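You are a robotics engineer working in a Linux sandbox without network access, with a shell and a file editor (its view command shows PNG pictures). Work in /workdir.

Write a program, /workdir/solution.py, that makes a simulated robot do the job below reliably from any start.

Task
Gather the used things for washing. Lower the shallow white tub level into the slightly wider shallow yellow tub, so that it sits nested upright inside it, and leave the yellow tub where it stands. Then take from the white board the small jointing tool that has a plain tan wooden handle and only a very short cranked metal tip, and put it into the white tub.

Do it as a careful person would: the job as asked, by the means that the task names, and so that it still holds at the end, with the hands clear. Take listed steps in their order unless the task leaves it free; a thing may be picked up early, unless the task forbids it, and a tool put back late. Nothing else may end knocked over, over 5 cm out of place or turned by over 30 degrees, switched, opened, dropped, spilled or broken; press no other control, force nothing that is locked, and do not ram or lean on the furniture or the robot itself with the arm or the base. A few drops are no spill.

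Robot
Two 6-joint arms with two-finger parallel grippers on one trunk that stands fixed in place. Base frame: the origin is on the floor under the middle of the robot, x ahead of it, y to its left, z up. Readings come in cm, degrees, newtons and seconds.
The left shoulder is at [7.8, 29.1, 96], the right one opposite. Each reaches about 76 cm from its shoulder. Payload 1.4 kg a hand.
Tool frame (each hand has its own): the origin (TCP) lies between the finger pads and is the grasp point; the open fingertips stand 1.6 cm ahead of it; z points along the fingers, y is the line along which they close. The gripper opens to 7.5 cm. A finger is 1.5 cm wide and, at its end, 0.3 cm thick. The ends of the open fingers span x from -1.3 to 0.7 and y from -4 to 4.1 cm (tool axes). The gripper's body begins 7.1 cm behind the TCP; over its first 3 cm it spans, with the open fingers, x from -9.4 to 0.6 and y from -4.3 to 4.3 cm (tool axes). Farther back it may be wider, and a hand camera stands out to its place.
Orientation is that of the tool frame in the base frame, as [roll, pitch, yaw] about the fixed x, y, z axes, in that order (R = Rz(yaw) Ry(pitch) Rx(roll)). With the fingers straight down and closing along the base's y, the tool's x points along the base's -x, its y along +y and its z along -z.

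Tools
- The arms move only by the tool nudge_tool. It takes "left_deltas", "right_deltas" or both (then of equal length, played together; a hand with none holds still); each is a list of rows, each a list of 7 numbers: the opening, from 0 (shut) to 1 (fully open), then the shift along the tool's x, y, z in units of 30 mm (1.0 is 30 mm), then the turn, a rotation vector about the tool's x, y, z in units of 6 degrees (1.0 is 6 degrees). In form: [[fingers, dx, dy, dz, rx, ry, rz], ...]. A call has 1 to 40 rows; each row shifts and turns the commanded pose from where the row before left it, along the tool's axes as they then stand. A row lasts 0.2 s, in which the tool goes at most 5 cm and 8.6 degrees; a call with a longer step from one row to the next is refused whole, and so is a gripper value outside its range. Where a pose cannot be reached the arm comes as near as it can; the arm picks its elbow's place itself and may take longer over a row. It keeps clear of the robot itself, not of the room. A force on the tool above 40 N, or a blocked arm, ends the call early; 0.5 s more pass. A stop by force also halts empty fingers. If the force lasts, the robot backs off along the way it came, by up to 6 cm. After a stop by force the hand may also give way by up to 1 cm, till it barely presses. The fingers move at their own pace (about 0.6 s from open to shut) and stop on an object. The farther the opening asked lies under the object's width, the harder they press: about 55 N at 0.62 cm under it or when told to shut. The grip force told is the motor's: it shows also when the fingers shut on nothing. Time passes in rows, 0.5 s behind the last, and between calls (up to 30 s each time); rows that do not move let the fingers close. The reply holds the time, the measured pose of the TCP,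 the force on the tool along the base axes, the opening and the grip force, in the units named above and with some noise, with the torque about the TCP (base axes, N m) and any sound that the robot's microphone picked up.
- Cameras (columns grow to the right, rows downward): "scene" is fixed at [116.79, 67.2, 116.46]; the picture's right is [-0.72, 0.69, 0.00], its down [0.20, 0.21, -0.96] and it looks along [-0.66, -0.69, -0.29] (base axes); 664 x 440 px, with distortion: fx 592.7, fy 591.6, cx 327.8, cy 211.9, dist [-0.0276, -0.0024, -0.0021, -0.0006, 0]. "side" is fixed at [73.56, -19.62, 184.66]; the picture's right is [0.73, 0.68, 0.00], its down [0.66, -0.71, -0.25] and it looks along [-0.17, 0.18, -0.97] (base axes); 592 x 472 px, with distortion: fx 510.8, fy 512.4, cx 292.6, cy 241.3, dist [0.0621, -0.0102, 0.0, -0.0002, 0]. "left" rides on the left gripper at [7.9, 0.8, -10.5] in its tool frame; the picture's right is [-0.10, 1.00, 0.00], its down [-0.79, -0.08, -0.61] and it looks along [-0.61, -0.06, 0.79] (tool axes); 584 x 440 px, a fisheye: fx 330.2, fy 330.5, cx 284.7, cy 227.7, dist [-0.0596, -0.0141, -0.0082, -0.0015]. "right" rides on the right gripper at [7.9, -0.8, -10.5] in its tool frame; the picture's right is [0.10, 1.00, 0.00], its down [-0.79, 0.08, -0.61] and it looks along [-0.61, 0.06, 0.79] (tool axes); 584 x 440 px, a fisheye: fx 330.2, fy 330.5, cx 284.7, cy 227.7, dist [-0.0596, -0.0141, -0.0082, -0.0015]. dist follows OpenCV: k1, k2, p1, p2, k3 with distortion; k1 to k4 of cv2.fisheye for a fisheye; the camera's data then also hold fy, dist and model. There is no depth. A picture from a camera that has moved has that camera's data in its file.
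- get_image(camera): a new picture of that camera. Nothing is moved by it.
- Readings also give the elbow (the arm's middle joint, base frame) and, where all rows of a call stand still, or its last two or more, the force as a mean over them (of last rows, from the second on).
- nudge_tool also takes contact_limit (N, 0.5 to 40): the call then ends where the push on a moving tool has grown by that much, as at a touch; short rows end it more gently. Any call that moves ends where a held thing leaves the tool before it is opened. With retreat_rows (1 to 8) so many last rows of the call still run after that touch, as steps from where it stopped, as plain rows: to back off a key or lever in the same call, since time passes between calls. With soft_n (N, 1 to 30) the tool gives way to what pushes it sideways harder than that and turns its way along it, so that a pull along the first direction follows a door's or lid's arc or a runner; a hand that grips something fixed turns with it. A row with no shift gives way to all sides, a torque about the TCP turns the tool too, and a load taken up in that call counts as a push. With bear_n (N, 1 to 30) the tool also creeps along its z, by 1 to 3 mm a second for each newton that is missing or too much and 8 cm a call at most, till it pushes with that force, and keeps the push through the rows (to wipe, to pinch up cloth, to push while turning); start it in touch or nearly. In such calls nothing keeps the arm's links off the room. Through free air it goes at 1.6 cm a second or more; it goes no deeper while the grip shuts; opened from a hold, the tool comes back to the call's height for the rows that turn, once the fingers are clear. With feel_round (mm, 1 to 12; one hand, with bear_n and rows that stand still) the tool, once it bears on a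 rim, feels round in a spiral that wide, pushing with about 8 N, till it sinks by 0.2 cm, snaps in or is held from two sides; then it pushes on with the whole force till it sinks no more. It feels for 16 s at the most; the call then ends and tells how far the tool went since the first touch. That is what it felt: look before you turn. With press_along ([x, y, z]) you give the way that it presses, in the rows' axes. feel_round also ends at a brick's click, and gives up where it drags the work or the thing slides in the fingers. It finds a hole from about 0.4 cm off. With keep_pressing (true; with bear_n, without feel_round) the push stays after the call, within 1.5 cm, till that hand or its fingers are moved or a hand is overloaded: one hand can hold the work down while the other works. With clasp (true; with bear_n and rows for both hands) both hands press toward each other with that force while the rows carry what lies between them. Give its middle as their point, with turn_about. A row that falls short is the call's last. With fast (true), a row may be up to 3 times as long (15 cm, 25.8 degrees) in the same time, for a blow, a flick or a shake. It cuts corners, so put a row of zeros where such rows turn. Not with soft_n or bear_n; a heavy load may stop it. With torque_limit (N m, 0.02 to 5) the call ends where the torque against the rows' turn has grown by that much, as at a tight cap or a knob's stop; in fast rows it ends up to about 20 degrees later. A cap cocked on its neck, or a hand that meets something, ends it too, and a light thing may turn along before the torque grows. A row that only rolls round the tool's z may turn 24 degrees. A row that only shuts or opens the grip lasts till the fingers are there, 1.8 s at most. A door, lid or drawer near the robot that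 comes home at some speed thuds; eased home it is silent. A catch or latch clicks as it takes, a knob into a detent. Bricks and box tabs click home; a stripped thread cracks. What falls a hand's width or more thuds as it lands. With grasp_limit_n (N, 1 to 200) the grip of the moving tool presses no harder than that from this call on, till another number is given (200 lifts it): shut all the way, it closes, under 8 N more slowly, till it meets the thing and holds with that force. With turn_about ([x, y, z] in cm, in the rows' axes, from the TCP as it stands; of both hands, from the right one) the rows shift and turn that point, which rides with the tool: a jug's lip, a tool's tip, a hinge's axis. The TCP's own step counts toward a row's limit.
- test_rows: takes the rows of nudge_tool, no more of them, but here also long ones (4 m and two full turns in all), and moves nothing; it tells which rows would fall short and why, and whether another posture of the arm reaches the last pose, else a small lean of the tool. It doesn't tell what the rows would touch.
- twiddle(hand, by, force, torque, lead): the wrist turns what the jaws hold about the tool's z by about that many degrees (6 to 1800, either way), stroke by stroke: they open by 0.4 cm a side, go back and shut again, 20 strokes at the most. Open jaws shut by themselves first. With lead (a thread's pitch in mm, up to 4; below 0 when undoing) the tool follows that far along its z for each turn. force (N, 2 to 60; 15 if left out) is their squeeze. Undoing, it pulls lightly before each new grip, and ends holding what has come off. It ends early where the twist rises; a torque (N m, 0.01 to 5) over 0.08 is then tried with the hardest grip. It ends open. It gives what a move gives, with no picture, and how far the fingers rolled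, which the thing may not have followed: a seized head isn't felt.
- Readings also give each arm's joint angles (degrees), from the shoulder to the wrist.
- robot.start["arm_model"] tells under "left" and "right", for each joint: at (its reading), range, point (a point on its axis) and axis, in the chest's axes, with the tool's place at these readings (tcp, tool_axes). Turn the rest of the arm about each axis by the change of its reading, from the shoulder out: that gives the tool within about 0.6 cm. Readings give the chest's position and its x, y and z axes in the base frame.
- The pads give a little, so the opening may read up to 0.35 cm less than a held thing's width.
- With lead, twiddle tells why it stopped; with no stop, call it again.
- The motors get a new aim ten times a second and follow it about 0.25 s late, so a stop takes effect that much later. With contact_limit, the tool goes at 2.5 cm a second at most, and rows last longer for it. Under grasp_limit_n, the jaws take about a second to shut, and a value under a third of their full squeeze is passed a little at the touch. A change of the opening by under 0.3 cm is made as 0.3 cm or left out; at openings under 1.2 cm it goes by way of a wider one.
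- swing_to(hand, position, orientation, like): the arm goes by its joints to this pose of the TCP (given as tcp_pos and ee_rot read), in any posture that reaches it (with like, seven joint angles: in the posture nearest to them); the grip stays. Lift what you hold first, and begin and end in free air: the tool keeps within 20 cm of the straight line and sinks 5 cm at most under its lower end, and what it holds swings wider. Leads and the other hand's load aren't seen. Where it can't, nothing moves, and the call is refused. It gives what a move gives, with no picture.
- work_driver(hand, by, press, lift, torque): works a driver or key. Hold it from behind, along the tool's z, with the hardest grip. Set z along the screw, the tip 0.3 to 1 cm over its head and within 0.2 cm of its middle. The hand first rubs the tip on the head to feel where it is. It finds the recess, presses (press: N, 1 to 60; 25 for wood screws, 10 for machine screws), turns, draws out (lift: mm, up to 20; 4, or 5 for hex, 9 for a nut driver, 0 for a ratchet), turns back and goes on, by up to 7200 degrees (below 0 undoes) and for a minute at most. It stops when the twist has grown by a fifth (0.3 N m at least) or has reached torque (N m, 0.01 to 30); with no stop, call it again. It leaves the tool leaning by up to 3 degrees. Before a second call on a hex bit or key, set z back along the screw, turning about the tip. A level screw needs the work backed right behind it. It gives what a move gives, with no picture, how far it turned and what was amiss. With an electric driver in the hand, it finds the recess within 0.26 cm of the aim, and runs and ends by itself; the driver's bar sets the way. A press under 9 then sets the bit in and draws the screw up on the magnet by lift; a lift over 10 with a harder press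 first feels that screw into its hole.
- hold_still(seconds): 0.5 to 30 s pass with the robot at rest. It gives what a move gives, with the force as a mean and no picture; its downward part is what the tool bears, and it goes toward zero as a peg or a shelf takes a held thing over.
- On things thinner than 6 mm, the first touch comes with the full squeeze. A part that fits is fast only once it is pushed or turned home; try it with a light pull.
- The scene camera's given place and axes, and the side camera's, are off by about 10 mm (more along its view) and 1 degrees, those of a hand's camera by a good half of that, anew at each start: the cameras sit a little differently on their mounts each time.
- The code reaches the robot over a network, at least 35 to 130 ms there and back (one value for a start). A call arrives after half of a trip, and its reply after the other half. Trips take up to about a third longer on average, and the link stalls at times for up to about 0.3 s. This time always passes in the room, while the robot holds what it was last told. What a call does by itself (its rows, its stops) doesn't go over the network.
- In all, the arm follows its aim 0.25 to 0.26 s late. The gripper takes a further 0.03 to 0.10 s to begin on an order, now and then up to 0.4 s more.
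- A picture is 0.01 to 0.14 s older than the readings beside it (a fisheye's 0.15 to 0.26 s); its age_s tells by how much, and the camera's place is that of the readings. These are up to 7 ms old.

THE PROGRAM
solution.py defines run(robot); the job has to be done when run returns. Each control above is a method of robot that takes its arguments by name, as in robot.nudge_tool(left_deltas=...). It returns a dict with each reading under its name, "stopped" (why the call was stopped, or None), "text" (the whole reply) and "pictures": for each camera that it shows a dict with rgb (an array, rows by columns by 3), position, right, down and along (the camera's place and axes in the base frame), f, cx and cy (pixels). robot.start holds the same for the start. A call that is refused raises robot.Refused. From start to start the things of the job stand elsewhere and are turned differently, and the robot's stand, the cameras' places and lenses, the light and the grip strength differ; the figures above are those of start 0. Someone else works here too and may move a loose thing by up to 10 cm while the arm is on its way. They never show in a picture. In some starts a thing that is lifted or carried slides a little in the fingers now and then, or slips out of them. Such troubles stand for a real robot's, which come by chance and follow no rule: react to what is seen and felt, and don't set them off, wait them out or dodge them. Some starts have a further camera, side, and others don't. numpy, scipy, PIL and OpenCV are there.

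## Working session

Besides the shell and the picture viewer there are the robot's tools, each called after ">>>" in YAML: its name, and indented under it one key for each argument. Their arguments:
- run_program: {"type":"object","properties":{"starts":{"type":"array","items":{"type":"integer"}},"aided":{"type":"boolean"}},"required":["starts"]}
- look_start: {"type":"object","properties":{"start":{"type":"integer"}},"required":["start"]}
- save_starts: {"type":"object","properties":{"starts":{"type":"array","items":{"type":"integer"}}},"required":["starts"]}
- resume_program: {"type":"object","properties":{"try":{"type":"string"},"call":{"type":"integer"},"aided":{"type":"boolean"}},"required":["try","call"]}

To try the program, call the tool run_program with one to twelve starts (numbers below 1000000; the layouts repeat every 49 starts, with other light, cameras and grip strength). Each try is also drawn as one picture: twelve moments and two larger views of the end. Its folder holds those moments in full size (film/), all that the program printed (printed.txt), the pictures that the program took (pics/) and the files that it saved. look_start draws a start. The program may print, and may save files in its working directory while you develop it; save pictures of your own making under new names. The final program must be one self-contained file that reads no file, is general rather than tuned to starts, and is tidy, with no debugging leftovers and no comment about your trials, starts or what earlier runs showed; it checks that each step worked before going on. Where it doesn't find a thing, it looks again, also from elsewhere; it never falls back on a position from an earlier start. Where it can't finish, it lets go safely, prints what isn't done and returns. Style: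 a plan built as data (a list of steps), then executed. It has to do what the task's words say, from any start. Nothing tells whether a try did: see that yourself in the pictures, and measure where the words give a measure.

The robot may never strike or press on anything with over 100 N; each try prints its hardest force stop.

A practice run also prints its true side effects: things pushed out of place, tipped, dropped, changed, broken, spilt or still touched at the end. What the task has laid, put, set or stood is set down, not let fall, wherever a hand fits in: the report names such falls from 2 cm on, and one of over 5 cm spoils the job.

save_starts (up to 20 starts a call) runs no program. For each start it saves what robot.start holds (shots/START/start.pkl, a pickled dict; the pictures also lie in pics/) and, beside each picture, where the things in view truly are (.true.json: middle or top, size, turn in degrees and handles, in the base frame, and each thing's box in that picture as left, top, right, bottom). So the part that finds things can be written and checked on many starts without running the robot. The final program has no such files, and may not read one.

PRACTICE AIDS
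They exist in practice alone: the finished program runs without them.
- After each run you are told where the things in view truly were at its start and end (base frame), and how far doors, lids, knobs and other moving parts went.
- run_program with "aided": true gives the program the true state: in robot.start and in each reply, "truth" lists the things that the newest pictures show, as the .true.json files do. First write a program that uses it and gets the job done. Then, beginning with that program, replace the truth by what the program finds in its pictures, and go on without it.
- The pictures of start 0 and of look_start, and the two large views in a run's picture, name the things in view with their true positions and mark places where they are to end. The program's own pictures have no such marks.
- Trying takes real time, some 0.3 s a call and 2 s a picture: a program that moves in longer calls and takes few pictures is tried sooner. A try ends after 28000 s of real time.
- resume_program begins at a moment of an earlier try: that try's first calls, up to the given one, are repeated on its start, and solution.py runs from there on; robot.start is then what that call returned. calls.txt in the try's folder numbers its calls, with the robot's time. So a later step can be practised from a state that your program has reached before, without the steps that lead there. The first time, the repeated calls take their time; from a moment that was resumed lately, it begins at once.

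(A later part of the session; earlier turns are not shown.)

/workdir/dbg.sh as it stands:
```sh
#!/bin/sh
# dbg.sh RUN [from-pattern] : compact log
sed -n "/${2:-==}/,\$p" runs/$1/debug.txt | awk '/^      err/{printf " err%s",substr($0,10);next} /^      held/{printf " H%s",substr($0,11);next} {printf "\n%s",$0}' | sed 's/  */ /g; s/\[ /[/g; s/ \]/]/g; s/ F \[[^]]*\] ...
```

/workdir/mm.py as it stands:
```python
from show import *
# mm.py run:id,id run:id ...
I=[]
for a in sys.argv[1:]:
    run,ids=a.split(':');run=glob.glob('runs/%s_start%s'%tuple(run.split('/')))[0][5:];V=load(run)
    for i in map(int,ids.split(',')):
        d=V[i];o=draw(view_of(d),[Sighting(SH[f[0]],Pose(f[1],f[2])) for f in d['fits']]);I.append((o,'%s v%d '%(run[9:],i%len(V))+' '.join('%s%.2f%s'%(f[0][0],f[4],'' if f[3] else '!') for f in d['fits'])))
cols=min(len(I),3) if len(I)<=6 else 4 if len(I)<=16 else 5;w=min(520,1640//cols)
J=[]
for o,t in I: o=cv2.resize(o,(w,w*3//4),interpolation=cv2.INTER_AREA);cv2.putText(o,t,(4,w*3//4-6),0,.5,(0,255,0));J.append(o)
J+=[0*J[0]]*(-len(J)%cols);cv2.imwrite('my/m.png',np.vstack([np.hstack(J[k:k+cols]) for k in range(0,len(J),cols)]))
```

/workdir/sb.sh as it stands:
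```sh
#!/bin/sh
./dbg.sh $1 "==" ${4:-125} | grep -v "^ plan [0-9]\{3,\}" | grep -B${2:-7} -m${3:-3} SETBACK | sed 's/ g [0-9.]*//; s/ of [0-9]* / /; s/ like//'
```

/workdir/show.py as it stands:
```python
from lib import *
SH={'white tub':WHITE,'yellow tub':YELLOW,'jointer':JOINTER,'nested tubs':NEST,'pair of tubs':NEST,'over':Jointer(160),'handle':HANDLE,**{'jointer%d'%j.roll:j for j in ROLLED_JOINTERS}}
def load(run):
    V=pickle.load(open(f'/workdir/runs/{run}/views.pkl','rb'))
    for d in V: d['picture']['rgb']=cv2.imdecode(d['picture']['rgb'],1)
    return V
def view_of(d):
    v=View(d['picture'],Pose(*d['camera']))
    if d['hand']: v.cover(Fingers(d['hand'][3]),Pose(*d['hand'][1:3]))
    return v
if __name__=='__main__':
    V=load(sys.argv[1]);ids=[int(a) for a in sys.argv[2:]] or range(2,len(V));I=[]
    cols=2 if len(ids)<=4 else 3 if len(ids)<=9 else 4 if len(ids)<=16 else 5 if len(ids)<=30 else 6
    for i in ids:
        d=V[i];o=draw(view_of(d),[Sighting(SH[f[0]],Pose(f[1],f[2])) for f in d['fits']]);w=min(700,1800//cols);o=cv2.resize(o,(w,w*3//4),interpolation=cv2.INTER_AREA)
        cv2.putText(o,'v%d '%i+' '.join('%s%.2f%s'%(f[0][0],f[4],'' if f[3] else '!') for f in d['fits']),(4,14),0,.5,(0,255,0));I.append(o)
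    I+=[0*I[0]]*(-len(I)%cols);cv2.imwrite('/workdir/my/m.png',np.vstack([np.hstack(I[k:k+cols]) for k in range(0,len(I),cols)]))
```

View /workdir/my/m.png

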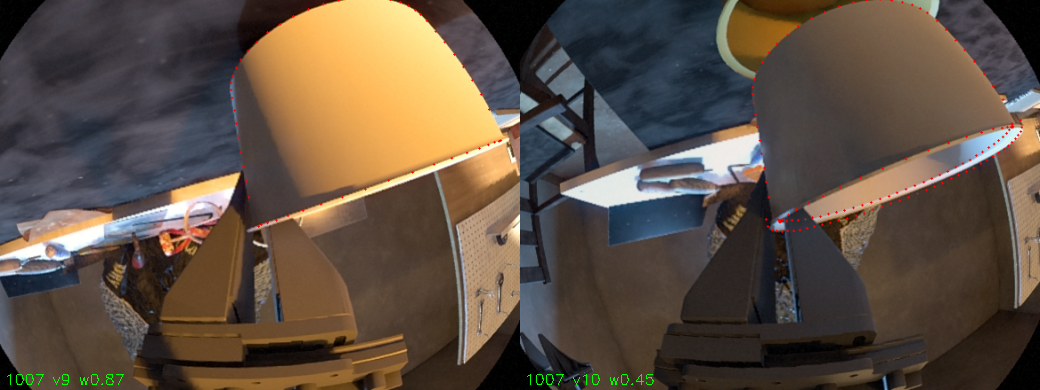

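```bash
cd /workdir && python mm.py 039/504:17,18,19,20 && ./dbg.sh 039_start504 "== find the jointer" 200 | sed -n 12,60p
```

```text
 #38 t86 r n6 [52 -35.9 90.7] w 7.5 g 0.1 err [0.1 0.2 -0.3] 0.9 m 7.0 36
 v17 jointer OK of 3 like 0.55 sc 0.58 seen 1.00 [57.4 -34.4 80.1] [-3 2 16] mot 0.000
 v17 jointer OK of 8 like 0.54 sc 0.57 seen 1.00 [57.5 -34.4 80] [-1 1 16] mot 0.000
 #40 t91 r n9 [58.1 -34.6 84.4] w 5.2 g 0.1 err [0.1 0.2 0.2] 0.7 m 3.8 39
 #41 t92 r n1 [58.3 -34.8 84.2] w 5.2 g 0.1 err [0.2 -0 0.1] 0.6 m 3.8 39
 #42 t94 r n1 [57.8 -34.7 84.1] w 5.2 g 0.0 err [-0.2 0 -0.1] 0.6 m 3.8 39
 v18 jointer NO of 3 like 0.18 sc 0.13 seen 0.82 [56.6 -33.9 79.5] [-3 2 15] mot 0.000
 v18 jointer NO of 8 like 0.24 sc 0.26 seen 1.00 [69.7 -51.4 79.3] [6 -1 159] mot 0.000
SETBACK the jointer isn't in sight where it was
 #44 t98 r n3 [57.9 -35 87.4] w 5.2 g 0.0 err [0 0.1 0.1] 0.2 m 2.7 31
== find the jointer
 plan 0.0 [12 25.3 0.3]
 plan 2.7 [44.1 33.9 -0.3]
 #45 t100 r n6 [52.8 -33.4 90.3] w 7.5 g 0.0 err [-0 -0.2 -0.8] 0.8 m 3.2 21
 v19 jointer OK of 8 like 0.65 sc 0.67 seen 1.00 [62.4 -36.1 80.4] [-1 1 16] mot 0.000
 v19 jointer10 OK of 3 like 0.67 sc 0.68 seen 1.00 [62.8 -36.2 80] [9 1 16] mot 0.000
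 plan 0.1 [16.2 25.8 0.5]
 plan 2.9 [45 34.5 -0.2]
 #47 t107 r n4 [54.8 -32.1 91.4] w 7.5 g 0.1 err [-0.2 -0.1 0.2] 0.4 m 3.1 25
 v20 jointer OK of 8 like 0.64 sc 0.65 seen 1.00 [63 -36.2 79.8] [-1 -0 16] mot 0.000
 v20 jointer10 OK of 3 like 0.66 sc 0.66 seen 1.00 [62.8 -36.2 80] [9 1 16] mot 0.000
== pick up the jointer
 plan 0.2 [7.8 32.3 -4.5 0.4 0 45.8 26.3 -4.9 0.7 0.6]
 plan 4046.0 [3 58 -38 0.1 -33.6 -63.4 25 -9.6 0.1 -1.1]
 #49 t118 r n6 [56.8 -37.7 89.6] w 7.5 g 0.0 err [0.1 0.1 -0.6] 0.8 m 7.9 53
 v21 jointer10 OK of 3 like 0.53 sc 0.60 seen 1.00 [62.8 -36.5 80.1] [9 1 17] mot 0.000
 v21 jointer OK of 8 like 0.53 sc 0.59 seen 1.00 [62.6 -36.6 80.3] [-1 -0 17] mot 0.000
 #51 t124 r n9 [63.7 -36 84] w 5.4 g 0.1 err [-0 0 -0.1] 0.3 m 3.5 52
 v22 jointer10 OK of 3 like 0.54 sc 0.56 seen 0.88 [62.8 -36 79.8] [8 1 17] mot 0.024
 v22 jointer NO of 8 like 0.13 sc 0.53 seen 0.93 [63.6 -35.7 79.6] [-6 1 17] mot 0.028
 #53 t127 r n1 [63.7 -35.4 83.6] w 5.4 g 0.0 err [0 0.1 -0.1] 0.3 m 3.6 53
 v23 jointer10 OK of 3 like 0.57 sc 0.60 seen 0.91 [62.8 -36 79.7] [8 1 17] mot 0.019
 v23 jointer NO of 8 like 0.25 sc 0.59 seen 0.89 [62.7 -36 79.7] [-1 -2 17] mot 0.018
 #55 t132 r n5 [63.7 -35.7 80.4] w 5.4 g 0.0 err [-0.1 0.1 -0.1] 0.4 m 4.1 58
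 v24 jointer10 OK of 3 like 0.55 sc 0.64 seen 0.77 [62.8 -36.2 79.6] [8 -0 17] mot 0.052
 v24 jointer NO of 8 like 0.39 sc 0.38 seen 0.94 [62.6 -43.8 79.9] [5 -0 -16] mot 0.000
 #57 t136 r n2 [63.7 -35.7 80.3] w 2.47 g 51.1 
 #58 t138 r n6 [63.3 -35.6 83.8] w 2.47 g 50.9 err [-0.2 0 -0.5] 1.0 m 3.6 52
 v25 jointer10 OK of 5 like 0.48 sc 0.58 seen 0.78 [62.4 -36 83.1] [9 1 17] mot 0.061 H [1.2 0 0] [5 -149 17]
== lay it into the white tub
 plan 0.2 [29.5 28.7 2.5 0.6 0.6]
 #60 t145 r n23 [45.1 -4 93.3] w 2.47 g 51.2 err [-0.1 -0.2 -0.1] 0.8 m 22.3 50
 v26 jointer10 OK of 5 like 0.50 sc 0.58 seen 0.78 [44.7 -4.3 92.3] [12 -30 30] mot 0.019 H [1.2 0 0] [5 -149 17]
 v26 pair of tubs OK of 3 like 0.64 sc 0.64 seen 0.50 [49 -2.9 84.9] [4 -2 0] col 1.05
 #62 t149 r n6 [49.9 -1.9 90.4] w 2.47 g 50.9 err [-0.2 -0.1 -0.2] 0.5 m 18.9 60
 #63 t150 r n1 [50.1 -1.8 90.6] w 2.47 g 51.0 err [0 0 0] 0.2 m 18.9 60
 v27 jointer10 OK of 3 like 0.56 sc 0.65 seen 0.78 [49.7 -2.1 89.6] [13 -31 29] mot 0.036 H [1.2 0 0] [5 -149 17]
 v27 pair of tubs OK of 3 like 0.59 sc 0.59 seen 0.51 [49.1 -3 84.7] [4 -2 0] col 1.02
 #65 t154 r n10 [49.9 -1.7 83.8] w 2.47 g 51.3 err [0.1 0.1 0.2] 0.2 m 20.3 52
```

View /workdir/my/m.png

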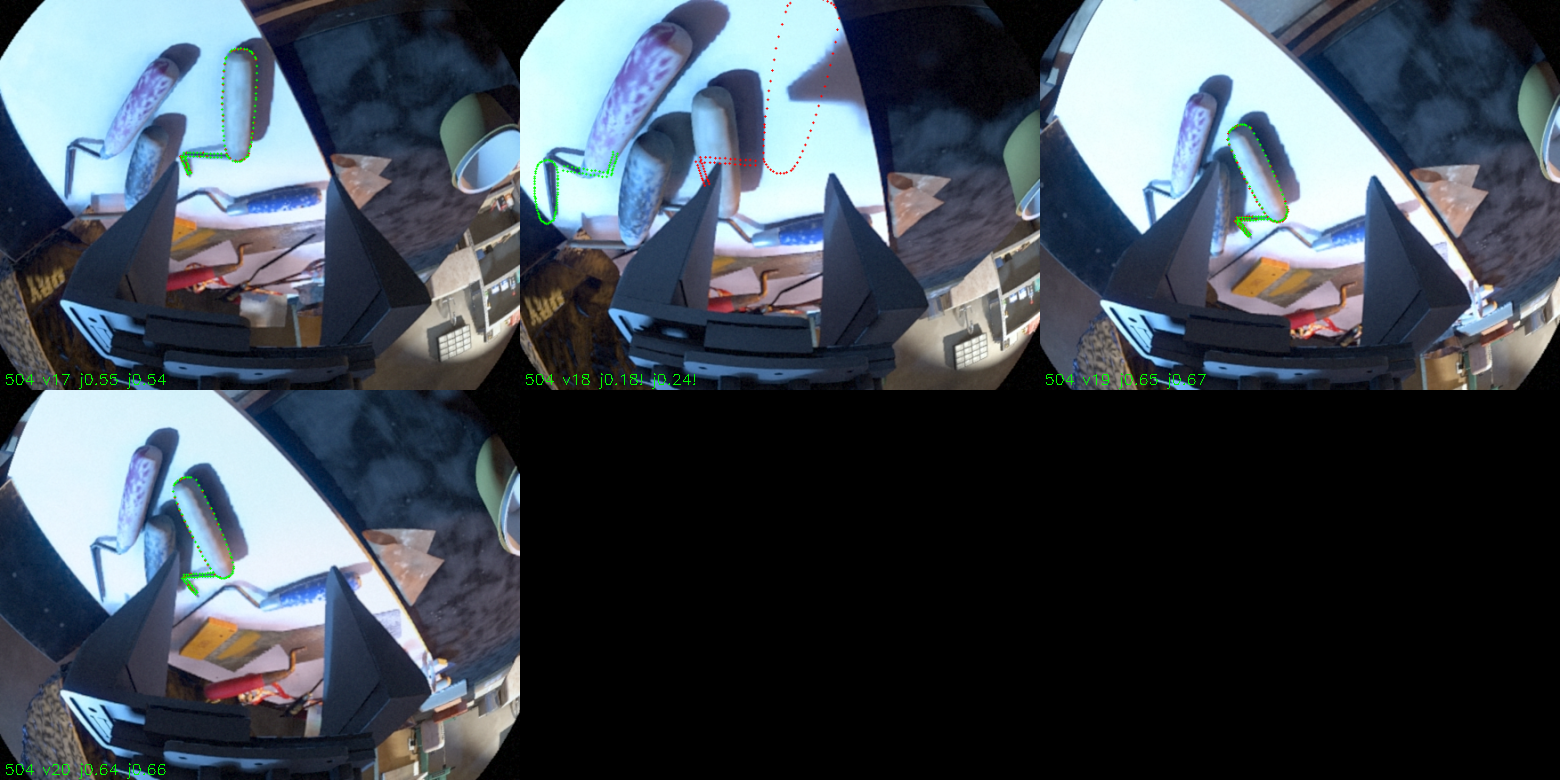

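>>> run_program:
  starts: [1011,1012,1013,1014,1015,1016,1017,1018,1019,1020,1021,1022]

```text
start 1011: the program ran to its end; ended at 151 s after 63 calls; force stops 0; side effects: none; picture: runs/040_start1011/film.png
truly, at the start (base frame, cm): adhesive tub middle [70.7, 23.5, 79.4], turned -74.0 degrees; mortar tub middle [56.1, 10.3, 79.7], turned -62.0 degrees; short jointer middle [55.9, -32.3, 79.2], turned 22.0 degrees
truly, at the end (base frame, cm): adhesive tub middle [56.0, 10.5, 80.7], turned -116.0 degrees; mortar tub middle [56.0, 10.6, 79.7], turned -61.0 degrees; short jointer middle [58.7, 11.0, 82.7], turned 70.0 degrees; pointing jointer middle [60.7, -42.6, 79.2], turned -14.0 degrees
truly, parts that move: safety drawer slides from 0 (shut) to 330 (open) mm: 0 at the start, 0 to 0 on the way, 0 at the end; fixings drawer slides from 0 (shut) to 330 (open) mm: 0 at the start, 0 to 0 on the way, 0 at the end
Done: the tubs are nested and the jointer lies in the white one.
cpu 50 views 27

start 1012: the program ran to its end; ended at 160 s after 67 calls; force stops 0; side effects: none; picture: runs/040_start1012/film.png
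truly, at the start (base frame, cm): adhesive tub middle [53.3, 26.2, 79.4], turned 130.0 degrees; mortar tub middle [38.8, -6.3, 79.7], turned -114.0 degrees; short jointer middle [77.4, -33.3, 79.2], turned 67.0 degrees
truly, at the end (base frame, cm): adhesive tub middle [38.8, -6.2, 80.7], turned 82.0 degrees; mortar tub middle [38.7, -6.2, 79.7], turned -114.0 degrees; short jointer middle [41.3, -5.0, 82.6], turned 77.0 degrees
truly, parts that move: safety drawer slides from 0 (shut) to 330 (open) mm: 0 at the start, 0 to 0 on the way, 0 at the end; fixings drawer slides from 0 (shut) to 330 (open) mm: 0 at the start, 0 to 0 on the way, 0 at the end
Done: the tubs are nested and the jointer lies in the white one.
cpu 47 views 27

start 1013: the program ran to its end; ended at 134 s after 57 calls; force stops 0; side effects: none; picture: runs/040_start1013/film.png
truly, at the start (base frame, cm): adhesive tub middle [67.5, 22.6, 79.4], turned 55.0 degrees; mortar tub middle [52.0, 4.0, 79.7], turned -32.0 degrees; short jointer middle [59.5, -28.8, 79.2], turned 22.0 degrees
truly, at the end (base frame, cm): adhesive tub middle [52.1, 4.2, 80.7], turned 10.0 degrees; mortar tub middle [52.2, 4.3, 79.7], turned -32.0 degrees; short jointer middle [54.4, 4.3, 82.7], turned 48.0 degrees; pointing jointer middle [64.3, -39.1, 79.2], turned -14.0 degrees
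truly, parts that move: safety drawer slides from 0 (shut) to 330 (open) mm: 0 at the start, 0 to 0 on the way, 0 at the end; fixings drawer slides from 0 (shut) to 330 (open) mm: 0 at the start, 0 to 0 on the way, 0 at the end
Done: the tubs are nested and the jointer lies in the white one.
cpu 43 views 24

start 1014: the program ran to its end; ended at 142 s after 62 calls; force stops 0; side effects: none; picture: runs/040_start1014/film.png
truly, at the start (base frame, cm): adhesive tub middle [55.1, 26.5, 79.4], turned -63.0 degrees; mortar tub middle [37.9, 1.8, 79.7], turned 104.0 degrees; short jointer middle [55.9, -25.2, 79.2], turned 22.0 degrees
truly, at the end (base frame, cm): adhesive tub middle [37.6, 1.6, 80.7], turned -101.0 degrees; mortar tub middle [37.5, 1.5, 79.7], turned 104.0 degrees; short jointer middle [40.0, 2.1, 82.5], turned 54.0 degrees; pointing jointer middle [60.7, -35.6, 79.2], turned -14.0 degrees
truly, parts that move: safety drawer slides from 0 (shut) to 330 (open) mm: 0 at the start, 0 to 0 on the way, 0 at the end
Done: the tubs are nested and the jointer lies in the white one.
cpu 45 views 25

start 1015: the program ran to its end; ended at 278 s after 114 calls; force stops 0; side effects: none; picture: runs/040_start1015/film.png
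truly, at the start (base frame, cm): adhesive tub middle [81.5, 28.1, 79.4], turned -117.0 degrees; mortar tub middle [51.8, 8.2, 79.7], turned 122.0 degrees; short jointer middle [55.9, -32.3, 79.2], turned 22.0 degrees
truly, at the end (base frame, cm): adhesive tub middle [51.3, 7.4, 80.7], turned -141.0 degrees; mortar tub middle [51.2, 7.3, 79.7], turned 121.0 degrees; short jointer middle [54.2, 7.0, 82.7], turned 50.0 degrees; pointing jointer middle [60.7, -42.7, 79.2], turned -13.0 degrees
truly, parts that move: safety drawer slides from 0 (shut) to 330 (open) mm: 0 at the start, 0 to 0 on the way, 0 at the end; fixings drawer slides from 0 (shut) to 330 (open) mm: 0 at the start, 0 to 0 on the way, 0 at the end
Setback in 'pick up the jointer': the jointer isn't in sight where it was
Setback in 'lay it into the white tub': stopped in row 4 (right hand): the held thing left the tool; the commanded pose is now the measured one
Setback in 'see that it lies in the tub': the white tub still looks empty
Done: the tubs are nested and the jointer lies in the white one.
cpu 96 views 42

start 1016: the program ran to its end; ended at 158 s after 72 calls; force stops 0; side effects: none; picture: runs/040_start1016/film.png
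truly, at the start (base frame, cm): adhesive tub middle [67.5, 18.5, 79.4], turned -106.0 degrees; mortar tub middle [55.4, 3.0, 79.7], turned -150.0 degrees; short jointer middle [59.5, -28.8, 79.2], turned 22.0 degrees
truly, at the end (base frame, cm): adhesive tub middle [54.6, 3.2, 80.7], turned -143.0 degrees; mortar tub middle [54.6, 3.3, 79.7], turned -148.0 degrees; short jointer middle [56.8, 3.0, 82.9], turned 41.0 degrees; pointing jointer middle [64.3, -39.1, 79.2], turned -14.0 degrees
truly, parts that move: safety drawer slides from 0 (shut) to 330 (open) mm: 0 at the start, 0 to 0 on the way, 0 at the end; fixings drawer slides from 0 (shut) to 330 (open) mm: 0 at the start, 0 to 0 on the way, 0 at the end
Done: the tubs are nested and the jointer lies in the white one.
cpu 46 views 26

start 1017: the program ran to its end; ended at 185 s after 82 calls; force stops 0; side effects: none; picture: runs/040_start1017/film.png
truly, at the start (base frame, cm): adhesive tub middle [82.2, 34.2, 79.4], turned -62.0 degrees; mortar tub middle [62.1, 9.1, 79.7], turned 140.0 degrees; short jointer middle [63.0, -32.3, 79.2], turned 22.0 degrees
truly, at the end (base frame, cm): adhesive tub middle [62.1, 8.8, 80.7], turned -116.0 degrees; mortar tub middle [62.1, 8.8, 79.7], turned 140.0 degrees; short jointer middle [65.0, 8.9, 82.8], turned 61.0 degrees
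truly, parts that move: safety drawer slides from 0 (shut) to 330 (open) mm: 0 at the start, 0 to 0 on the way, 0 at the end; fixings drawer slides from 0 (shut) to 330 (open) mm: 0 at the start, 0 to 0 on the way, 0 at the end
Done: the tubs are nested and the jointer lies in the white one.
cpu 53 views 29

start 1018: the program ran to its end; ended at 248 s after 101 calls; force stops 0; side effects: none; picture: runs/040_start1018/film.png
truly, at the start (base frame, cm): adhesive tub middle [63.6, 22.3, 79.4], turned 68.0 degrees; mortar tub middle [48.3, 4.2, 79.7], turned -72.0 degrees; short jointer middle [59.5, -28.8, 79.2], turned 22.0 degrees
truly, at the end (base frame, cm): adhesive tub middle [48.4, 4.1, 80.7], turned 54.0 degrees; mortar tub middle [48.3, 4.1, 79.7], turned -73.0 degrees; short jointer middle [48.9, 7.0, 82.1], turned 29.0 degrees; pointing jointer middle [64.3, -39.1, 79.2], turned -14.0 degrees
truly, parts that move: safety drawer slides from 0 (shut) to 330 (open) mm: 0 at the start, 0 to 0 on the way, 0 at the end
Setback in 'lay it into the white tub': stopped in row 6 (right hand): the held thing left the tool; the commanded pose is now the measured one
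Setback in 'see that it lies in the tub': the white tub still looks empty
Setback in 'lay it into the white tub': stopped in row 5 (right hand): the held thing left the tool; the commanded pose is now the measured one
Setback in 'see that it lies in the tub': the white tub still looks empty
Done: the tubs are nested and the jointer lies in the white one.
cpu 78 views 38

start 1019: the program ran to its end; ended at 143 s after 63 calls; force stops 0; side effects: none; picture: runs/040_start1019/film.png
truly, at the start (base frame, cm): adhesive tub middle [72.1, 35.4, 79.4], turned -151.0 degrees; mortar tub middle [56.1, 8.3, 79.7], turned 24.0 degrees; short jointer middle [55.9, -32.3, 79.2], turned 22.0 degrees; pointing jointer middle [60.7, -42.6, 79.2], turned -14.0 degrees; flat jointer middle [72.8, -29.4, 79.3], turned -39.0 degrees; tan rag middle [63.6, -9.0, 76.5], its own corners [[71.8, -4.2, 76.9], [57.6, -7.3, 76.3], [59.3, -17.1, 76.7], [62.1, -3.0, 76.3]], 62% lying open; tongue trowel middle [72.9, -39.9, 79.9], turned 14.0 degrees; finishing trowel middle [65.1, -59.2, 80.3], turned -166.0 degrees; notched spreader middle [82.8, -31.2, 78.5], turned 62.0 degrees; bucket trowel middle [82.6, -19.5, 81.6], turned 116.0 degrees
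truly, at the end (base frame, cm): adhesive tub middle [55.4, 8.0, 80.7], turned -154.0 degrees; mortar tub middle [55.3, 8.0, 79.7], turned 24.0 degrees; short jointer middle [58.1, 8.8, 82.7], turned 70.0 degrees; pointing jointer middle [60.7, -42.6, 79.2], turned -14.0 degrees
truly, parts that move: safety drawer slides from 0 (shut) to 330 (open) mm: 0 at the start, 0 to 0 on the way, 0 at the end; fixings drawer slides from 0 (shut) to 330 (open) mm: 0 at the start, 0 to 0 on the way, 0 at the end
Done: the tubs are nested and the jointer lies in the white one.
cpu 41 views 25

start 1020: the program ran to its end; ended at 156 s after 70 calls; force stops 0; side effects: none; picture: runs/040_start1020/film.png
truly, at the start (base frame, cm): adhesive tub middle [68.4, 32.4, 79.4], turned 148.0 degrees; mortar tub middle [54.0, 11.0, 79.7], turned -13.0 degrees; short jointer middle [59.5, -28.8, 79.2], turned 22.0 degrees
truly, at the end (base frame, cm): adhesive tub middle [53.8, 10.9, 80.7], turned 105.0 degrees; mortar tub middle [53.8, 10.9, 79.7], turned -11.0 degrees; short jointer middle [56.3, 10.9, 82.6], turned 49.0 degrees; pointing jointer middle [64.3, -39.1, 79.2], turned -14.0 degrees
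truly, parts that move: safety drawer slides from 0 (shut) to 330 (open) mm: 0 at the start, 0 to 0 on the way, 0 at the end; fixings drawer slides from 0 (shut) to 330 (open) mm: 0 at the start, 0 to 0 on the way, 0 at the end
Done: the tubs are nested and the jointer lies in the white one.
cpu 49 views 28

start 1021: the program ran to its end; ended at 136 s after 57 calls; force stops 0; side effects: none; picture: runs/040_start1021/film.png
truly, at the start (base frame, cm): adhesive tub middle [71.0, 33.8, 79.4], turned -67.0 degrees; mortar tub middle [52.8, 25.2, 79.7], turned -118.0 degrees; short jointer middle [59.5, -21.7, 79.2], turned 22.0 degrees; pointing jointer middle [64.3, -32.0, 79.2], turned -14.0 degrees; finishing trowel middle [68.6, -48.6, 80.3], turned -166.0 degrees; tongue trowel middle [76.4, -29.3, 79.9], turned 14.0 degrees; flat jointer middle [76.3, -18.8, 79.3], turned -39.0 degrees; tan rag middle [67.2, 1.6, 76.5], its own corners [[75.3, 6.4, 76.9], [61.1, 3.3, 76.3], [62.8, -6.4, 76.7], [65.6, 7.6, 76.3]], 62% lying open
truly, at the end (base frame, cm): adhesive tub middle [52.7, 25.1, 80.7], turned -105.0 degrees; mortar tub middle [52.7, 25.2, 79.7], turned -118.0 degrees; short jointer middle [53.9, 27.0, 82.6], turned 98.0 degrees
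truly, parts that move: safety drawer slides from 0 (shut) to 330 (open) mm: 0 at the start, 0 to 0 on the way, 0 at the end
Done: the tubs are nested and the jointer lies in the white one.
cpu 38 views 23

start 1022: the program ran to its end; ended at 135 s after 60 calls; force stops 0; side effects: none; picture: runs/040_start1022/film.png
truly, at the start (base frame, cm): adhesive tub middle [61.5, 20.9, 79.4], turned 178.0 degrees; mortar tub middle [45.4, 7.6, 79.7], turned 143.0 degrees; short jointer middle [63.0, -25.2, 79.2], turned 22.0 degrees
truly, at the end (base frame, cm): adhesive tub middle [45.2, 7.6, 80.7], turned 150.0 degrees; mortar tub middle [45.2, 7.7, 79.7], turned 142.0 degrees; short jointer middle [47.5, 7.5, 82.7], turned 43.0 degrees
truly, parts that move: safety drawer slides from 0 (shut) to 330 (open) mm: 0 at the start, 0 to 0 on the way, 0 at the end
Done: the tubs are nested and the jointer lies in the white one.
cpu 44 views 26
```

>>> run_program:
  starts: [1023,1024,1025,1026,1027,1028,1029,1030,1031,1032,1033,1034]

```text
start 1023: the program ran to its end; ended at 167 s after 67 calls; force stops 0; side effects: none; picture: runs/041_start1023/film.png
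truly, at the start (base frame, cm): adhesive tub middle [70.4, 23.3, 79.4], turned 46.0 degrees; mortar tub middle [48.3, 9.0, 79.7], turned -134.0 degrees; short jointer middle [59.5, -28.8, 79.2], turned 22.0 degrees
truly, at the end (base frame, cm): adhesive tub middle [47.1, 8.8, 80.7], turned 0.0 degrees; mortar tub middle [47.2, 8.8, 79.7], turned -134.0 degrees; short jointer middle [49.7, 8.5, 82.7], turned 49.0 degrees; pointing jointer middle [64.3, -39.1, 79.2], turned -14.0 degrees
truly, parts that move: safety drawer slides from 0 (shut) to 330 (open) mm: 0 at the start, 0 to 0 on the way, 0 at the end; fixings drawer slides from 0 (shut) to 330 (open) mm: 0 at the start, 0 to 0 on the way, 0 at the end
Done: the tubs are nested and the jointer lies in the white one.
cpu 58 views 25

start 1024: the program ran to its end; ended at 146 s after 58 calls; force stops 0; side effects: none; picture: runs/041_start1024/film.png
truly, at the start (base frame, cm): adhesive tub middle [59.5, 11.3, 79.4], turned -115.0 degrees; mortar tub middle [37.3, -1.6, 79.7], turned -77.0 degrees; short jointer middle [55.9, -32.3, 79.2], turned 22.0 degrees; tan rag middle [63.6, -8.9, 76.5], its own corners [[71.8, -4.2, 76.9], [57.6, -7.3, 76.3], [59.3, -17.0, 76.7], [62.1, -3.0, 76.3]], 62% lying open
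truly, at the end (base frame, cm): adhesive tub middle [37.0, -1.7, 80.7], turned -148.0 degrees; mortar tub middle [37.1, -1.7, 79.7], turned -77.0 degrees; short jointer middle [39.3, -1.6, 82.8], turned 50.0 degrees; pointing jointer middle [60.7, -42.6, 79.2], turned -14.0 degrees
truly, parts that move: safety drawer slides from 0 (shut) to 330 (open) mm: 0 at the start, 0 to 0 on the way, 0 at the end; fixings drawer slides from 0 (shut) to 330 (open) mm: 0 at the start, 0 to 0 on the way, 0 at the end
Done: the tubs are nested and the jointer lies in the white one.
cpu 57 views 24

start 1025: the program ran to its end; ended at 177 s after 76 calls; force stops 0; side effects: none; picture: runs/041_start1025/film.png
truly, at the start (base frame, cm): adhesive tub middle [79.1, 35.9, 79.4], turned -175.0 degrees; mortar tub middle [44.0, 7.5, 79.7], turned -112.0 degrees; short jointer middle [55.9, -32.3, 79.2], turned 22.0 degrees; pointing jointer middle [60.7, -42.6, 79.2], turned -14.0 degrees; flat jointer middle [72.8, -29.4, 79.3], turned -39.0 degrees; tan rag middle [63.6, -9.0, 76.5], its own corners [[71.8, -4.2, 76.9], [57.6, -7.3, 76.3], [59.3, -17.1, 76.7], [62.1, -3.0, 76.3]], 62% lying open; tongue trowel middle [72.9, -39.9, 79.9], turned 14.0 degrees; finishing trowel middle [65.1, -59.2, 80.3], turned -166.0 degrees; notched spreader middle [82.8, -31.2, 78.5], turned 62.0 degrees; bucket trowel middle [82.6, -19.5, 81.6], turned 116.0 degrees
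truly, at the end (base frame, cm): adhesive tub middle [43.9, 7.6, 80.7], turned 140.0 degrees; mortar tub middle [44.0, 7.7, 79.7], turned -112.0 degrees; short jointer middle [46.1, 8.1, 82.8], turned 58.0 degrees; pointing jointer middle [60.7, -42.6, 79.2], turned -14.0 degrees
truly, parts that move: safety drawer slides from 0 (shut) to 330 (open) mm: 0 at the start, 0 to 0 on the way, 0 at the end; fixings drawer slides from 0 (shut) to 330 (open) mm: 0 at the start, 0 to 0 on the way, 0 at the end
Done: the tubs are nested and the jointer lies in the white one.
cpu 54 views 27

start 1026: the program ran to its end; ended at 154 s after 63 calls; force stops 0; side effects: none; picture: runs/041_start1026/film.png
truly, at the start (base frame, cm): adhesive tub middle [43.6, 18.2, 79.4], turned 63.0 degrees; mortar tub middle [34.7, -17.4, 79.7], turned 163.0 degrees; short jointer middle [72.4, -28.3, 79.2], turned 67.0 degrees; tan rag middle [61.3, -6.4, 76.5], its own corners [[63.8, 2.8, 76.9], [55.9, -9.4, 76.3], [64.0, -15.2, 76.7], [56.0, -3.2, 76.3]], 62% lying open; fixings drawer middle [48.5, 49.2, 63.4], slid to 0.0 (shut 0.0, open 33.0)
truly, at the end (base frame, cm): adhesive tub middle [34.5, -17.6, 80.7], turned 34.0 degrees; mortar tub middle [34.6, -17.5, 79.7], turned 163.0 degrees; short jointer middle [36.7, -18.4, 82.9], turned 30.0 degrees
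truly, parts that move: fixings drawer slides from 0 (shut) to 330 (open) mm: 0 at the start, 0 to 0 on the way, 0 at the end; safety drawer slides from 0 (shut) to 330 (open) mm: 0 at the start, 0 to 0 on the way, 0 at the end
Done: the tubs are nested and the jointer lies in the white one.
cpu 52 views 24

start 1027: the program ran to its end; ended at 221 s after 81 calls; force stops 0; side effects: none; picture: runs/041_start1027/film.png
truly, at the start (base frame, cm): adhesive tub middle [73.5, 32.6, 79.4], turned -104.0 degrees; mortar tub middle [53.2, 4.0, 79.7], turned 144.0 degrees; short jointer middle [63.0, -32.3, 79.2], turned 22.0 degrees
truly, at the end (base frame, cm): adhesive tub middle [53.2, 4.0, 80.7], turned -103.0 degrees; mortar tub middle [53.1, 3.9, 79.7], turned 144.0 degrees; short jointer middle [55.4, 4.4, 82.5], turned 47.0 degrees
truly, parts that move: safety drawer slides from 0 (shut) to 330 (open) mm: 0 at the start, 0 to 0 on the way, 0 at the end; fixings drawer slides from 0 (shut) to 330 (open) mm: 0 at the start, 0 to 0 on the way, 0 at the end
Setback in 'lay it into the white tub': stopped in row 4 (right hand): the held thing left the tool; the commanded pose is now the measured one
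Setback in 'see that it lies in the tub': the white tub still looks empty
Done: the tubs are nested and the jointer lies in the white one.
cpu 85 views 31

start 1028: the program ran to its end; ended at 152 s after 64 calls; force stops 0; side effects: none; picture: runs/041_start1028/film.png
truly, at the start (base frame, cm): adhesive tub middle [65.8, 18.7, 79.4], turned -144.0 degrees; mortar tub middle [53.5, -2.1, 79.7], turned -131.0 degrees; short jointer middle [66.5, -28.8, 79.2], turned 22.0 degrees
truly, at the end (base frame, cm): adhesive tub middle [53.2, -2.0, 80.7], turned -173.0 degrees; mortar tub middle [53.3, -1.9, 79.7], turned -130.0 degrees; short jointer middle [55.4, -2.5, 82.8], turned 33.0 degrees
truly, parts that move: safety drawer slides from 0 (shut) to 330 (open) mm: 0 at the start, 0 to 0 on the way, 0 at the end
Done: the tubs are nested and the jointer lies in the white one.
cpu 53 views 25

start 1029: the program ran to its end; ended at 202 s after 80 calls; force stops 0; side effects: none; picture: runs/041_start1029/film.png
truly, at the start (base frame, cm): adhesive tub middle [79.0, 19.3, 79.4], turned 179.0 degrees; mortar tub middle [63.0, 4.7, 79.7], turned -143.0 degrees; short jointer middle [63.0, -32.3, 79.2], turned 22.0 degrees
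truly, at the end (base frame, cm): adhesive tub middle [62.9, 4.8, 80.7], turned 143.0 degrees; mortar tub middle [62.9, 4.9, 79.7], turned -142.0 degrees; short jointer middle [65.1, 4.7, 82.8], turned 46.0 degrees
truly, parts that move: safety drawer slides from 0 (shut) to 330 (open) mm: 0 at the start, 0 to 0 on the way, 0 at the end; fixings drawer slides from 0 (shut) to 330 (open) mm: 0 at the start, 0 to 0 on the way, 0 at the end
Done: the tubs are nested and the jointer lies in the white one.
cpu 70 views 29

start 1030: the program ran to its end; ended at 184 s after 74 calls; force stops 0; side effects: none; picture: runs/041_start1030/film.png
truly, at the start (base frame, cm): adhesive tub middle [53.5, 12.5, 79.4], turned 28.0 degrees; mortar tub middle [48.5, -9.0, 79.7], turned 122.0 degrees; short jointer middle [63.0, -32.3, 79.2], turned 22.0 degrees
truly, at the end (base frame, cm): adhesive tub middle [48.1, -9.0, 80.7], turned -11.0 degrees; mortar tub middle [48.1, -9.1, 79.7], turned 123.0 degrees; short jointer middle [50.4, -9.1, 82.4], turned 33.0 degrees
truly, parts that move: safety drawer slides from 0 (shut) to 330 (open) mm: 0 at the start, 0 to 0 on the way, 0 at the end
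Done: the tubs are nested and the jointer lies in the white one.
cpu 68 views 29

start 1031: the program ran to its end; ended at 157 s after 63 calls; force stops 0; side effects: none; picture: runs/041_start1031/film.png
truly, at the start (base frame, cm): adhesive tub middle [65.0, 15.2, 79.4], turned 124.0 degrees; mortar tub middle [41.7, -0.1, 79.7], turned -47.0 degrees; short jointer middle [66.5, -28.8, 79.2], turned 22.0 degrees
truly, at the end (base frame, cm): adhesive tub middle [41.6, -0.3, 80.7], turned 83.0 degrees; mortar tub middle [41.6, -0.1, 79.7], turned -46.0 degrees; short jointer middle [43.9, 0.1, 82.8], turned 55.0 degrees
truly, parts that move: safety drawer slides from 0 (shut) to 330 (open) mm: 0 at the start, 0 to 0 on the way, 0 at the end
Done: the tubs are nested and the jointer lies in the white one.
cpu 60 views 25

start 1032: the program ran to its end; ended at 179 s after 70 calls; force stops 0; side effects: none; picture: runs/041_start1032/film.png
truly, at the start (base frame, cm): adhesive tub middle [64.4, 28.8, 79.4], turned 168.0 degrees; mortar tub middle [55.8, 5.9, 79.7], turned 127.0 degrees; short jointer middle [55.9, -32.3, 79.2], turned 22.0 degrees
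truly, at the end (base frame, cm): adhesive tub middle [55.6, 6.1, 80.7], turned 151.0 degrees; mortar tub middle [55.6, 5.9, 79.7], turned 127.0 degrees; short jointer middle [58.0, 6.3, 82.7], turned 48.0 degrees; pointing jointer middle [60.7, -42.6, 79.2], turned -14.0 degrees
truly, parts that move: safety drawer slides from 0 (shut) to 330 (open) mm: 0 at the start, 0 to 0 on the way, 0 at the end; fixings drawer slides from 0 (shut) to 330 (open) mm: 0 at the start, 0 to 0 on the way, 0 at the end
Done: the tubs are nested and the jointer lies in the white one.
cpu 72 views 29

start 1033: the program ran to its end; ended at 150 s after 58 calls; force stops 0; side effects: none; picture: runs/041_start1033/film.png
truly, at the start (base frame, cm): adhesive tub middle [62.2, 16.4, 79.4], turned 58.0 degrees; mortar tub middle [44.3, -7.6, 79.7], turned 36.0 degrees; short jointer middle [63.0, -32.3, 79.2], turned 22.0 degrees
truly, at the end (base frame, cm): adhesive tub middle [44.1, -7.7, 80.7], turned 18.0 degrees; mortar tub middle [44.1, -7.6, 79.7], turned 37.0 degrees; short jointer middle [46.4, -7.9, 82.8], turned 41.0 degrees
truly, parts that move: safety drawer slides from 0 (shut) to 330 (open) mm: 0 at the start, 0 to 0 on the way, 0 at the end
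Done: the tubs are nested and the jointer lies in the white one.
cpu 57 views 25

start 1034: the program ran to its end; ended at 207 s after 87 calls; force stops 0; side effects: none; picture: runs/041_start1034/film.png
truly, at the start (base frame, cm): adhesive tub middle [73.1, 24.7, 79.4], turned 53.0 degrees; mortar tub middle [57.4, 9.3, 79.7], turned -15.0 degrees; short jointer middle [66.5, -28.8, 79.2], turned 22.0 degrees
truly, at the end (base frame, cm): adhesive tub middle [57.2, 9.0, 80.7], turned 7.0 degrees; mortar tub middle [57.3, 9.1, 79.7], turned -14.0 degrees; short jointer middle [59.5, 8.7, 82.6], turned 41.0 degrees
truly, parts that move: safety drawer slides from 0 (shut) to 330 (open) mm: 0 at the start, 0 to 0 on the way, 0 at the end; fixings drawer slides from 0 (shut) to 330 (open) mm: 0 at the start, 0 to 0 on the way, 0 at the end
Setback in 'pick up the white tub': the white tub isn't seen in the hand
Done: the tubs are nested and the jointer lies in the white one.
cpu 74 views 33
```

```bash
cd /workdir && cat endv.py; python endv.py 040 && cp my/m.png my/m1.png && python endv.py 041 && python -c "
import cv2, numpy as np
a=cv2.imread('my/m1.png'); b=cv2.imread('my/m.png'); cv2.imwrite('my/m.png', np.vstack([a,b]))"; ./sb.sh 041_start1034 10 2 200
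```

```text
from show import *
import glob,os
I=[]
for f in sorted(sum([glob.glob(f'runs/{a}*/views.pkl') for a in sys.argv[1:]],[])):
    run=f.split('/')[1];V=load(run);v=view_of(V[-1]);k=V[-1]['fits'][-1];P=Pose(k[1],k[2])
    c=v.project(P.p);r=int(11*v.pixels_per_cm(P.p))
    o=cv2.getRectSubPix(v.rgb[...,::-1].copy(),(2*r,2*r),tuple(map(float,c)));o=cv2.resize((255*(o/255.)**.7).astype(np.uint8),(200,200),interpolation=cv2.INTER_AREA)
    L=open(f.replace('views.pkl','debug.txt')).read().split('== lay it')[-1].split('\n')[1]
    cv2.putText(o,run[9:]+' '+' '.join(L.split('[')[1].strip(' ]').split()[1:]),(2,194),0,.4,(0,255,0));I.append(o)
while len(I)%8: I.append(I[0]*0)
cv2.imwrite('my/m.png',np.vstack([np.hstack(I[i:i+8]) for i in range(0,len(I),8)]))
 #16 t38 l n2 [69 18.9 86.1] w 4.49 err [0 0 0.2] 0.1 m 3.5 54
 v8 white tub OK 0.51 sc 0.51 seen 0.67 [72.9 24.4 83.7] [-2 -3 -0] col 1.30
 v8 white tub NO 0.34 sc 0.41 seen 0.69 [73.1 24.2 83.7] [-1 -8 -0] col 1.31
 #18 t44 l n5 [69.4 19.5 82.8] w 4.49 err [0.2 0.1 0.2] 0.3 m 3.9 56
 #19 t45 l n2 [69.3 19.3 82.5] w 4.49 err [0 -0.1 -0] 0.3 m 3.9 56
 v9 white tub OK 0.43 sc 0.43 seen 0.64 [73.1 24.4 83.6] [-1 -4 -0] col 1.10
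 v9 white tub NO 0.20 sc 0.27 seen 0.95 [73.8 9.8 80.4] [12 5 0] col 1.02
 #21 t49 l n2 [69.3 19.4 82.6] w 0.65 
 #22 t50 l n3 [69.2 19.5 85.1] w 0.63 err [-0.1 0.1 -0.4] 1.0 m 3.4 54
 v10 white tub OK 0.42 sc 0.42 seen 0.60 [72.9 24.2 86.1] [-2 -3 -0] col 1.10
SETBACK the white tub isn't seen in the hand
```

View /workdir/my/m.png

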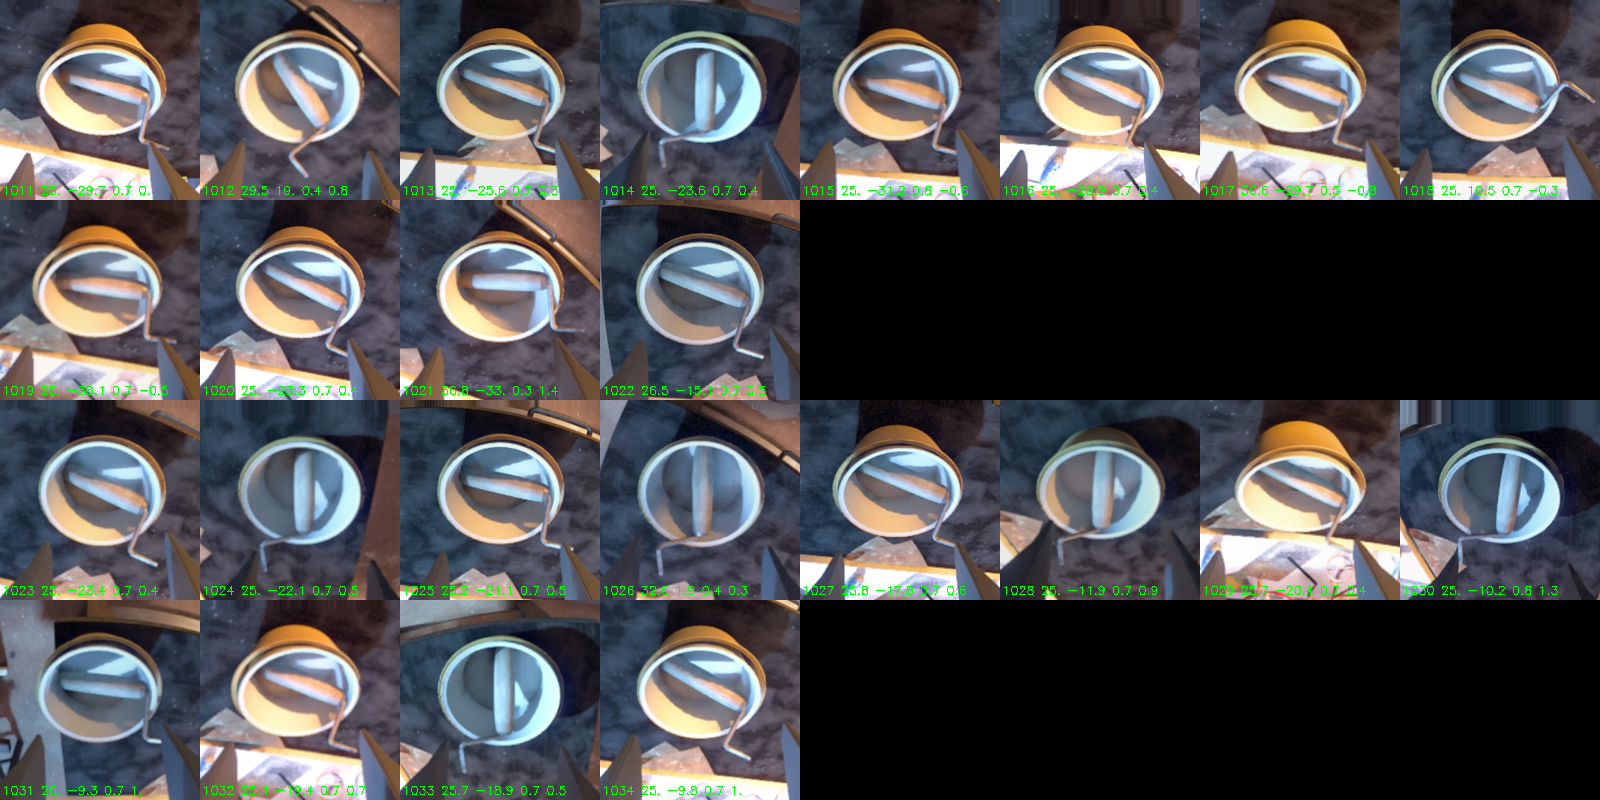

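```bash
cd /workdir && python mm.py 041/1034:7,8,9,10,11,16 && ./dbg.sh 041_start1034 "== pick up the white" 200 | sed -n 1,60p
```

```text
== pick up the white tub
 plan 3842.4 [0.1 52 -20 90.6 40.1]
 plan 1.0 [-0.5 46.1 0.7 -35.3 -22.5]
 #8 t27 l n8 [63.3 24.3 91] w 7.5 g 0.0 err [0.3 -0.2 -0.3] 0.6 m 8.2 71
 v6 white tub OK of 3 like 0.68 sc 0.68 seen 0.90 [73.5 24.8 84.2] [-1 -4 -0] col 1.33
 #10 t31 l n9 [69.4 19.1 85.8] w 4.49 g 0.1 err [-0 -0.1 -0.4] 0.3 m 3.1 52
 #11 t32 l n2 [69.6 19.4 86.9] w 4.49 g 0.0 err [0.1 0.1 0.7] 0.1 m 3.1 52
 #12 t34 l n1 [69.5 19.2 86.1] w 4.49 g 0.1 err [0 -0 -0.1] 0.2 m 3.1 52
 v7 white tub OK of 3 like 0.59 sc 0.59 seen 0.66 [73 24.4 83.8] [-2 -4 -0] col 1.26
 #14 t36 l n1 [68.7 18.9 85.1] w 4.49 g 0.1 err [-0.3 0 -0.8] 1.1 m 3.5 54
 #15 t37 l n1 [69.2 19 86.3] w 4.49 g 0.1 err [0.2 0 0.5] 0.7 m 3.5 54
 #16 t38 l n2 [69 18.9 86.1] w 4.49 g 0.0 err [0 0 0.2] 0.1 m 3.5 54
 v8 white tub OK of 3 like 0.51 sc 0.51 seen 0.67 [72.9 24.4 83.7] [-2 -3 -0] col 1.30
 v8 white tub NO of 5 like 0.34 sc 0.41 seen 0.69 [73.1 24.2 83.7] [-1 -8 -0] col 1.31
 #18 t44 l n5 [69.4 19.5 82.8] w 4.49 g 0.0 err [0.2 0.1 0.2] 0.3 m 3.9 56
 #19 t45 l n2 [69.3 19.3 82.5] w 4.49 g 0.1 err [0 -0.1 -0] 0.3 m 3.9 56
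 v9 white tub OK of 3 like 0.43 sc 0.43 seen 0.64 [73.1 24.4 83.6] [-1 -4 -0] col 1.10
 v9 white tub NO of 5 like 0.20 sc 0.27 seen 0.95 [73.8 9.8 80.4] [12 5 0] col 1.02
 #21 t49 l n2 [69.3 19.4 82.6] w 0.65 g 54.9 
 #22 t50 l n3 [69.2 19.5 85.1] w 0.63 g 54.8 err [-0.1 0.1 -0.4] 1.0 m 3.4 54
 v10 white tub OK of 5 like 0.42 sc 0.42 seen 0.60 [72.9 24.2 86.1] [-2 -3 -0] col 1.10
SETBACK the white tub isn't seen in the hand
 #24 t53 l n3 [69.4 19.4 84.6] w 0.63 g 55.1 err [0 0.1 0] 0.2 m 3.6 55
 #25 t55 l n3 [69.2 19.3 82.7] w 0.63 g 55.3 err [-0.1 -0 -0] 0.2 m 3.8 56
 #26 t56 l n2 [69.2 19.3 82.7] w 2.14 g 0.1 
 #27 t59 l n9 [67.5 19.9 88] w 2.14 g 0.0 err [0.1 -0.1 0.1] 0.4 m 4.7 61
 #28 t61 l n3 [67.2 19.4 91.4] w 2.14 g 0.1 err [0 0.1 0.2] 0.3 m 4.1 58
== clear the view
 #29 t65 l n18 [25.1 45.9 101.8] w 2.14 g 0.1 err [-0 -0.2 -0.2] 0.8 m 12.2 8
== find the tubs
 v11 yellow tub OK of 5 like 0.81 sc 0.88 seen 1.00 [55 8.2 84.4] [0 -7 0] col 0.64
 plan 0.7 [27.7 27.7 0.4]
 plan 0.1 [15.8 25.4 0]
 #32 t72 l n16 [48.2 11.5 96.5] w 7.5 g 0.1 err [0.1 0.3 0.3] 1.2 m 3.1 18
 v13 yellow tub OK of 5 like 0.75 sc 0.82 seen 1.00 [58 8.4 84] [-2 -3 -0] col 0.58
 v11 white tub OK of 5 like 0.68 sc 0.75 seen 1.00 [70 22.9 84] [0 -4 0] col 1.17
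 plan 3.4 [45 37.5 0.5]
 plan 0.7 [27.8 27.5 -0]
 #34 t78 l n8 [58.4 24.4 95.1] w 7.5 g 0.0 err [0 0.3 -0.1] 0.7 m 2.8 32
 v14 white tub OK of 5 like 0.55 sc 0.62 seen 1.00 [73.3 24.3 83.8] [-1 -6 -0] col 1.30
== draw the white tub within easy reach
== pick up the white tub
 plan 3216.4 [0.2 52 -20 90.5 40.2]
 plan 0.9 [0.2 44.9 -0.6 25.9 -22.3]
 #36 t84 l n8 [63 26.2 90.7] w 7.5 g 0.1 err [0.1 -0.1 -0.3] 0.7 m 8.2 70
 v15 white tub OK of 3 like 0.72 sc 0.72 seen 1.00 [73.2 24.4 84.2] [-1 -4 -0] col 1.26
 #38 t87 l n9 [69.9 30.6 85.8] w 4.49 g 0.0 err [-0.1 0.1 -0.3] 0.0 m 2.9 51
 #39 t89 l n1 [70 30.5 86.1] w 4.49 g 0.0 err [-0 0 0] 0.4 m 2.9 51
 v16 white tub OK of 3 like 0.62 sc 0.62 seen 0.82 [73 24.5 83.9] [-1 -4 -0] col 1.26
 #41 t92 l n5 [70.3 30.1 82.7] w 4.49 g 0.0 err [0.1 0.1 0.1] 0.2 m 3.3 53
 v17 white tub OK of 3 like 0.51 sc 0.51 seen 0.68 [72.8 24.3 83.9] [-2 -5 -0] col 1.19
 v17 white tub NO of 5 like 0.27 sc 0.34 seen 0.86 [75.4 22.9 82.5] [-1 2 0] col 1.14
 #43 t96 l n2 [70.6 29.9 82.9] w 0.46 g 55.5 
 #44 t98 l n3 [69.6 30 84.6] w 0.46 g 55.3 err [-0.7 0.1 -1.3] 2.7 m 3.0 51
 v18 white tub OK of 5 like 0.49 sc 0.49 seen 0.68 [72.4 24.6 85.4] [2 -2 0] col 1.23 H [0.1 -6.1 0.4] [36 -133 3]
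== lower it into the yellow tub
 #46 t104 l n17 [59.6 14.5 92.3] w 0.46 g 55.1 err [-0.2 0.1 -0] 1.3 m 7.3 64
 v19 white tub OK of 3 like 0.57 sc 0.57 seen 0.70 [57.5 8.9 93.2] [-0 -3 -47] col 1.18 H [0.1 -6.1 0.4] [36 -133 2]
 v19 yellow tub OK of 3 like 0.73 sc 0.81 seen 0.17 [58 8.5 84.2] [-2 -2 -0] col -1.00
```

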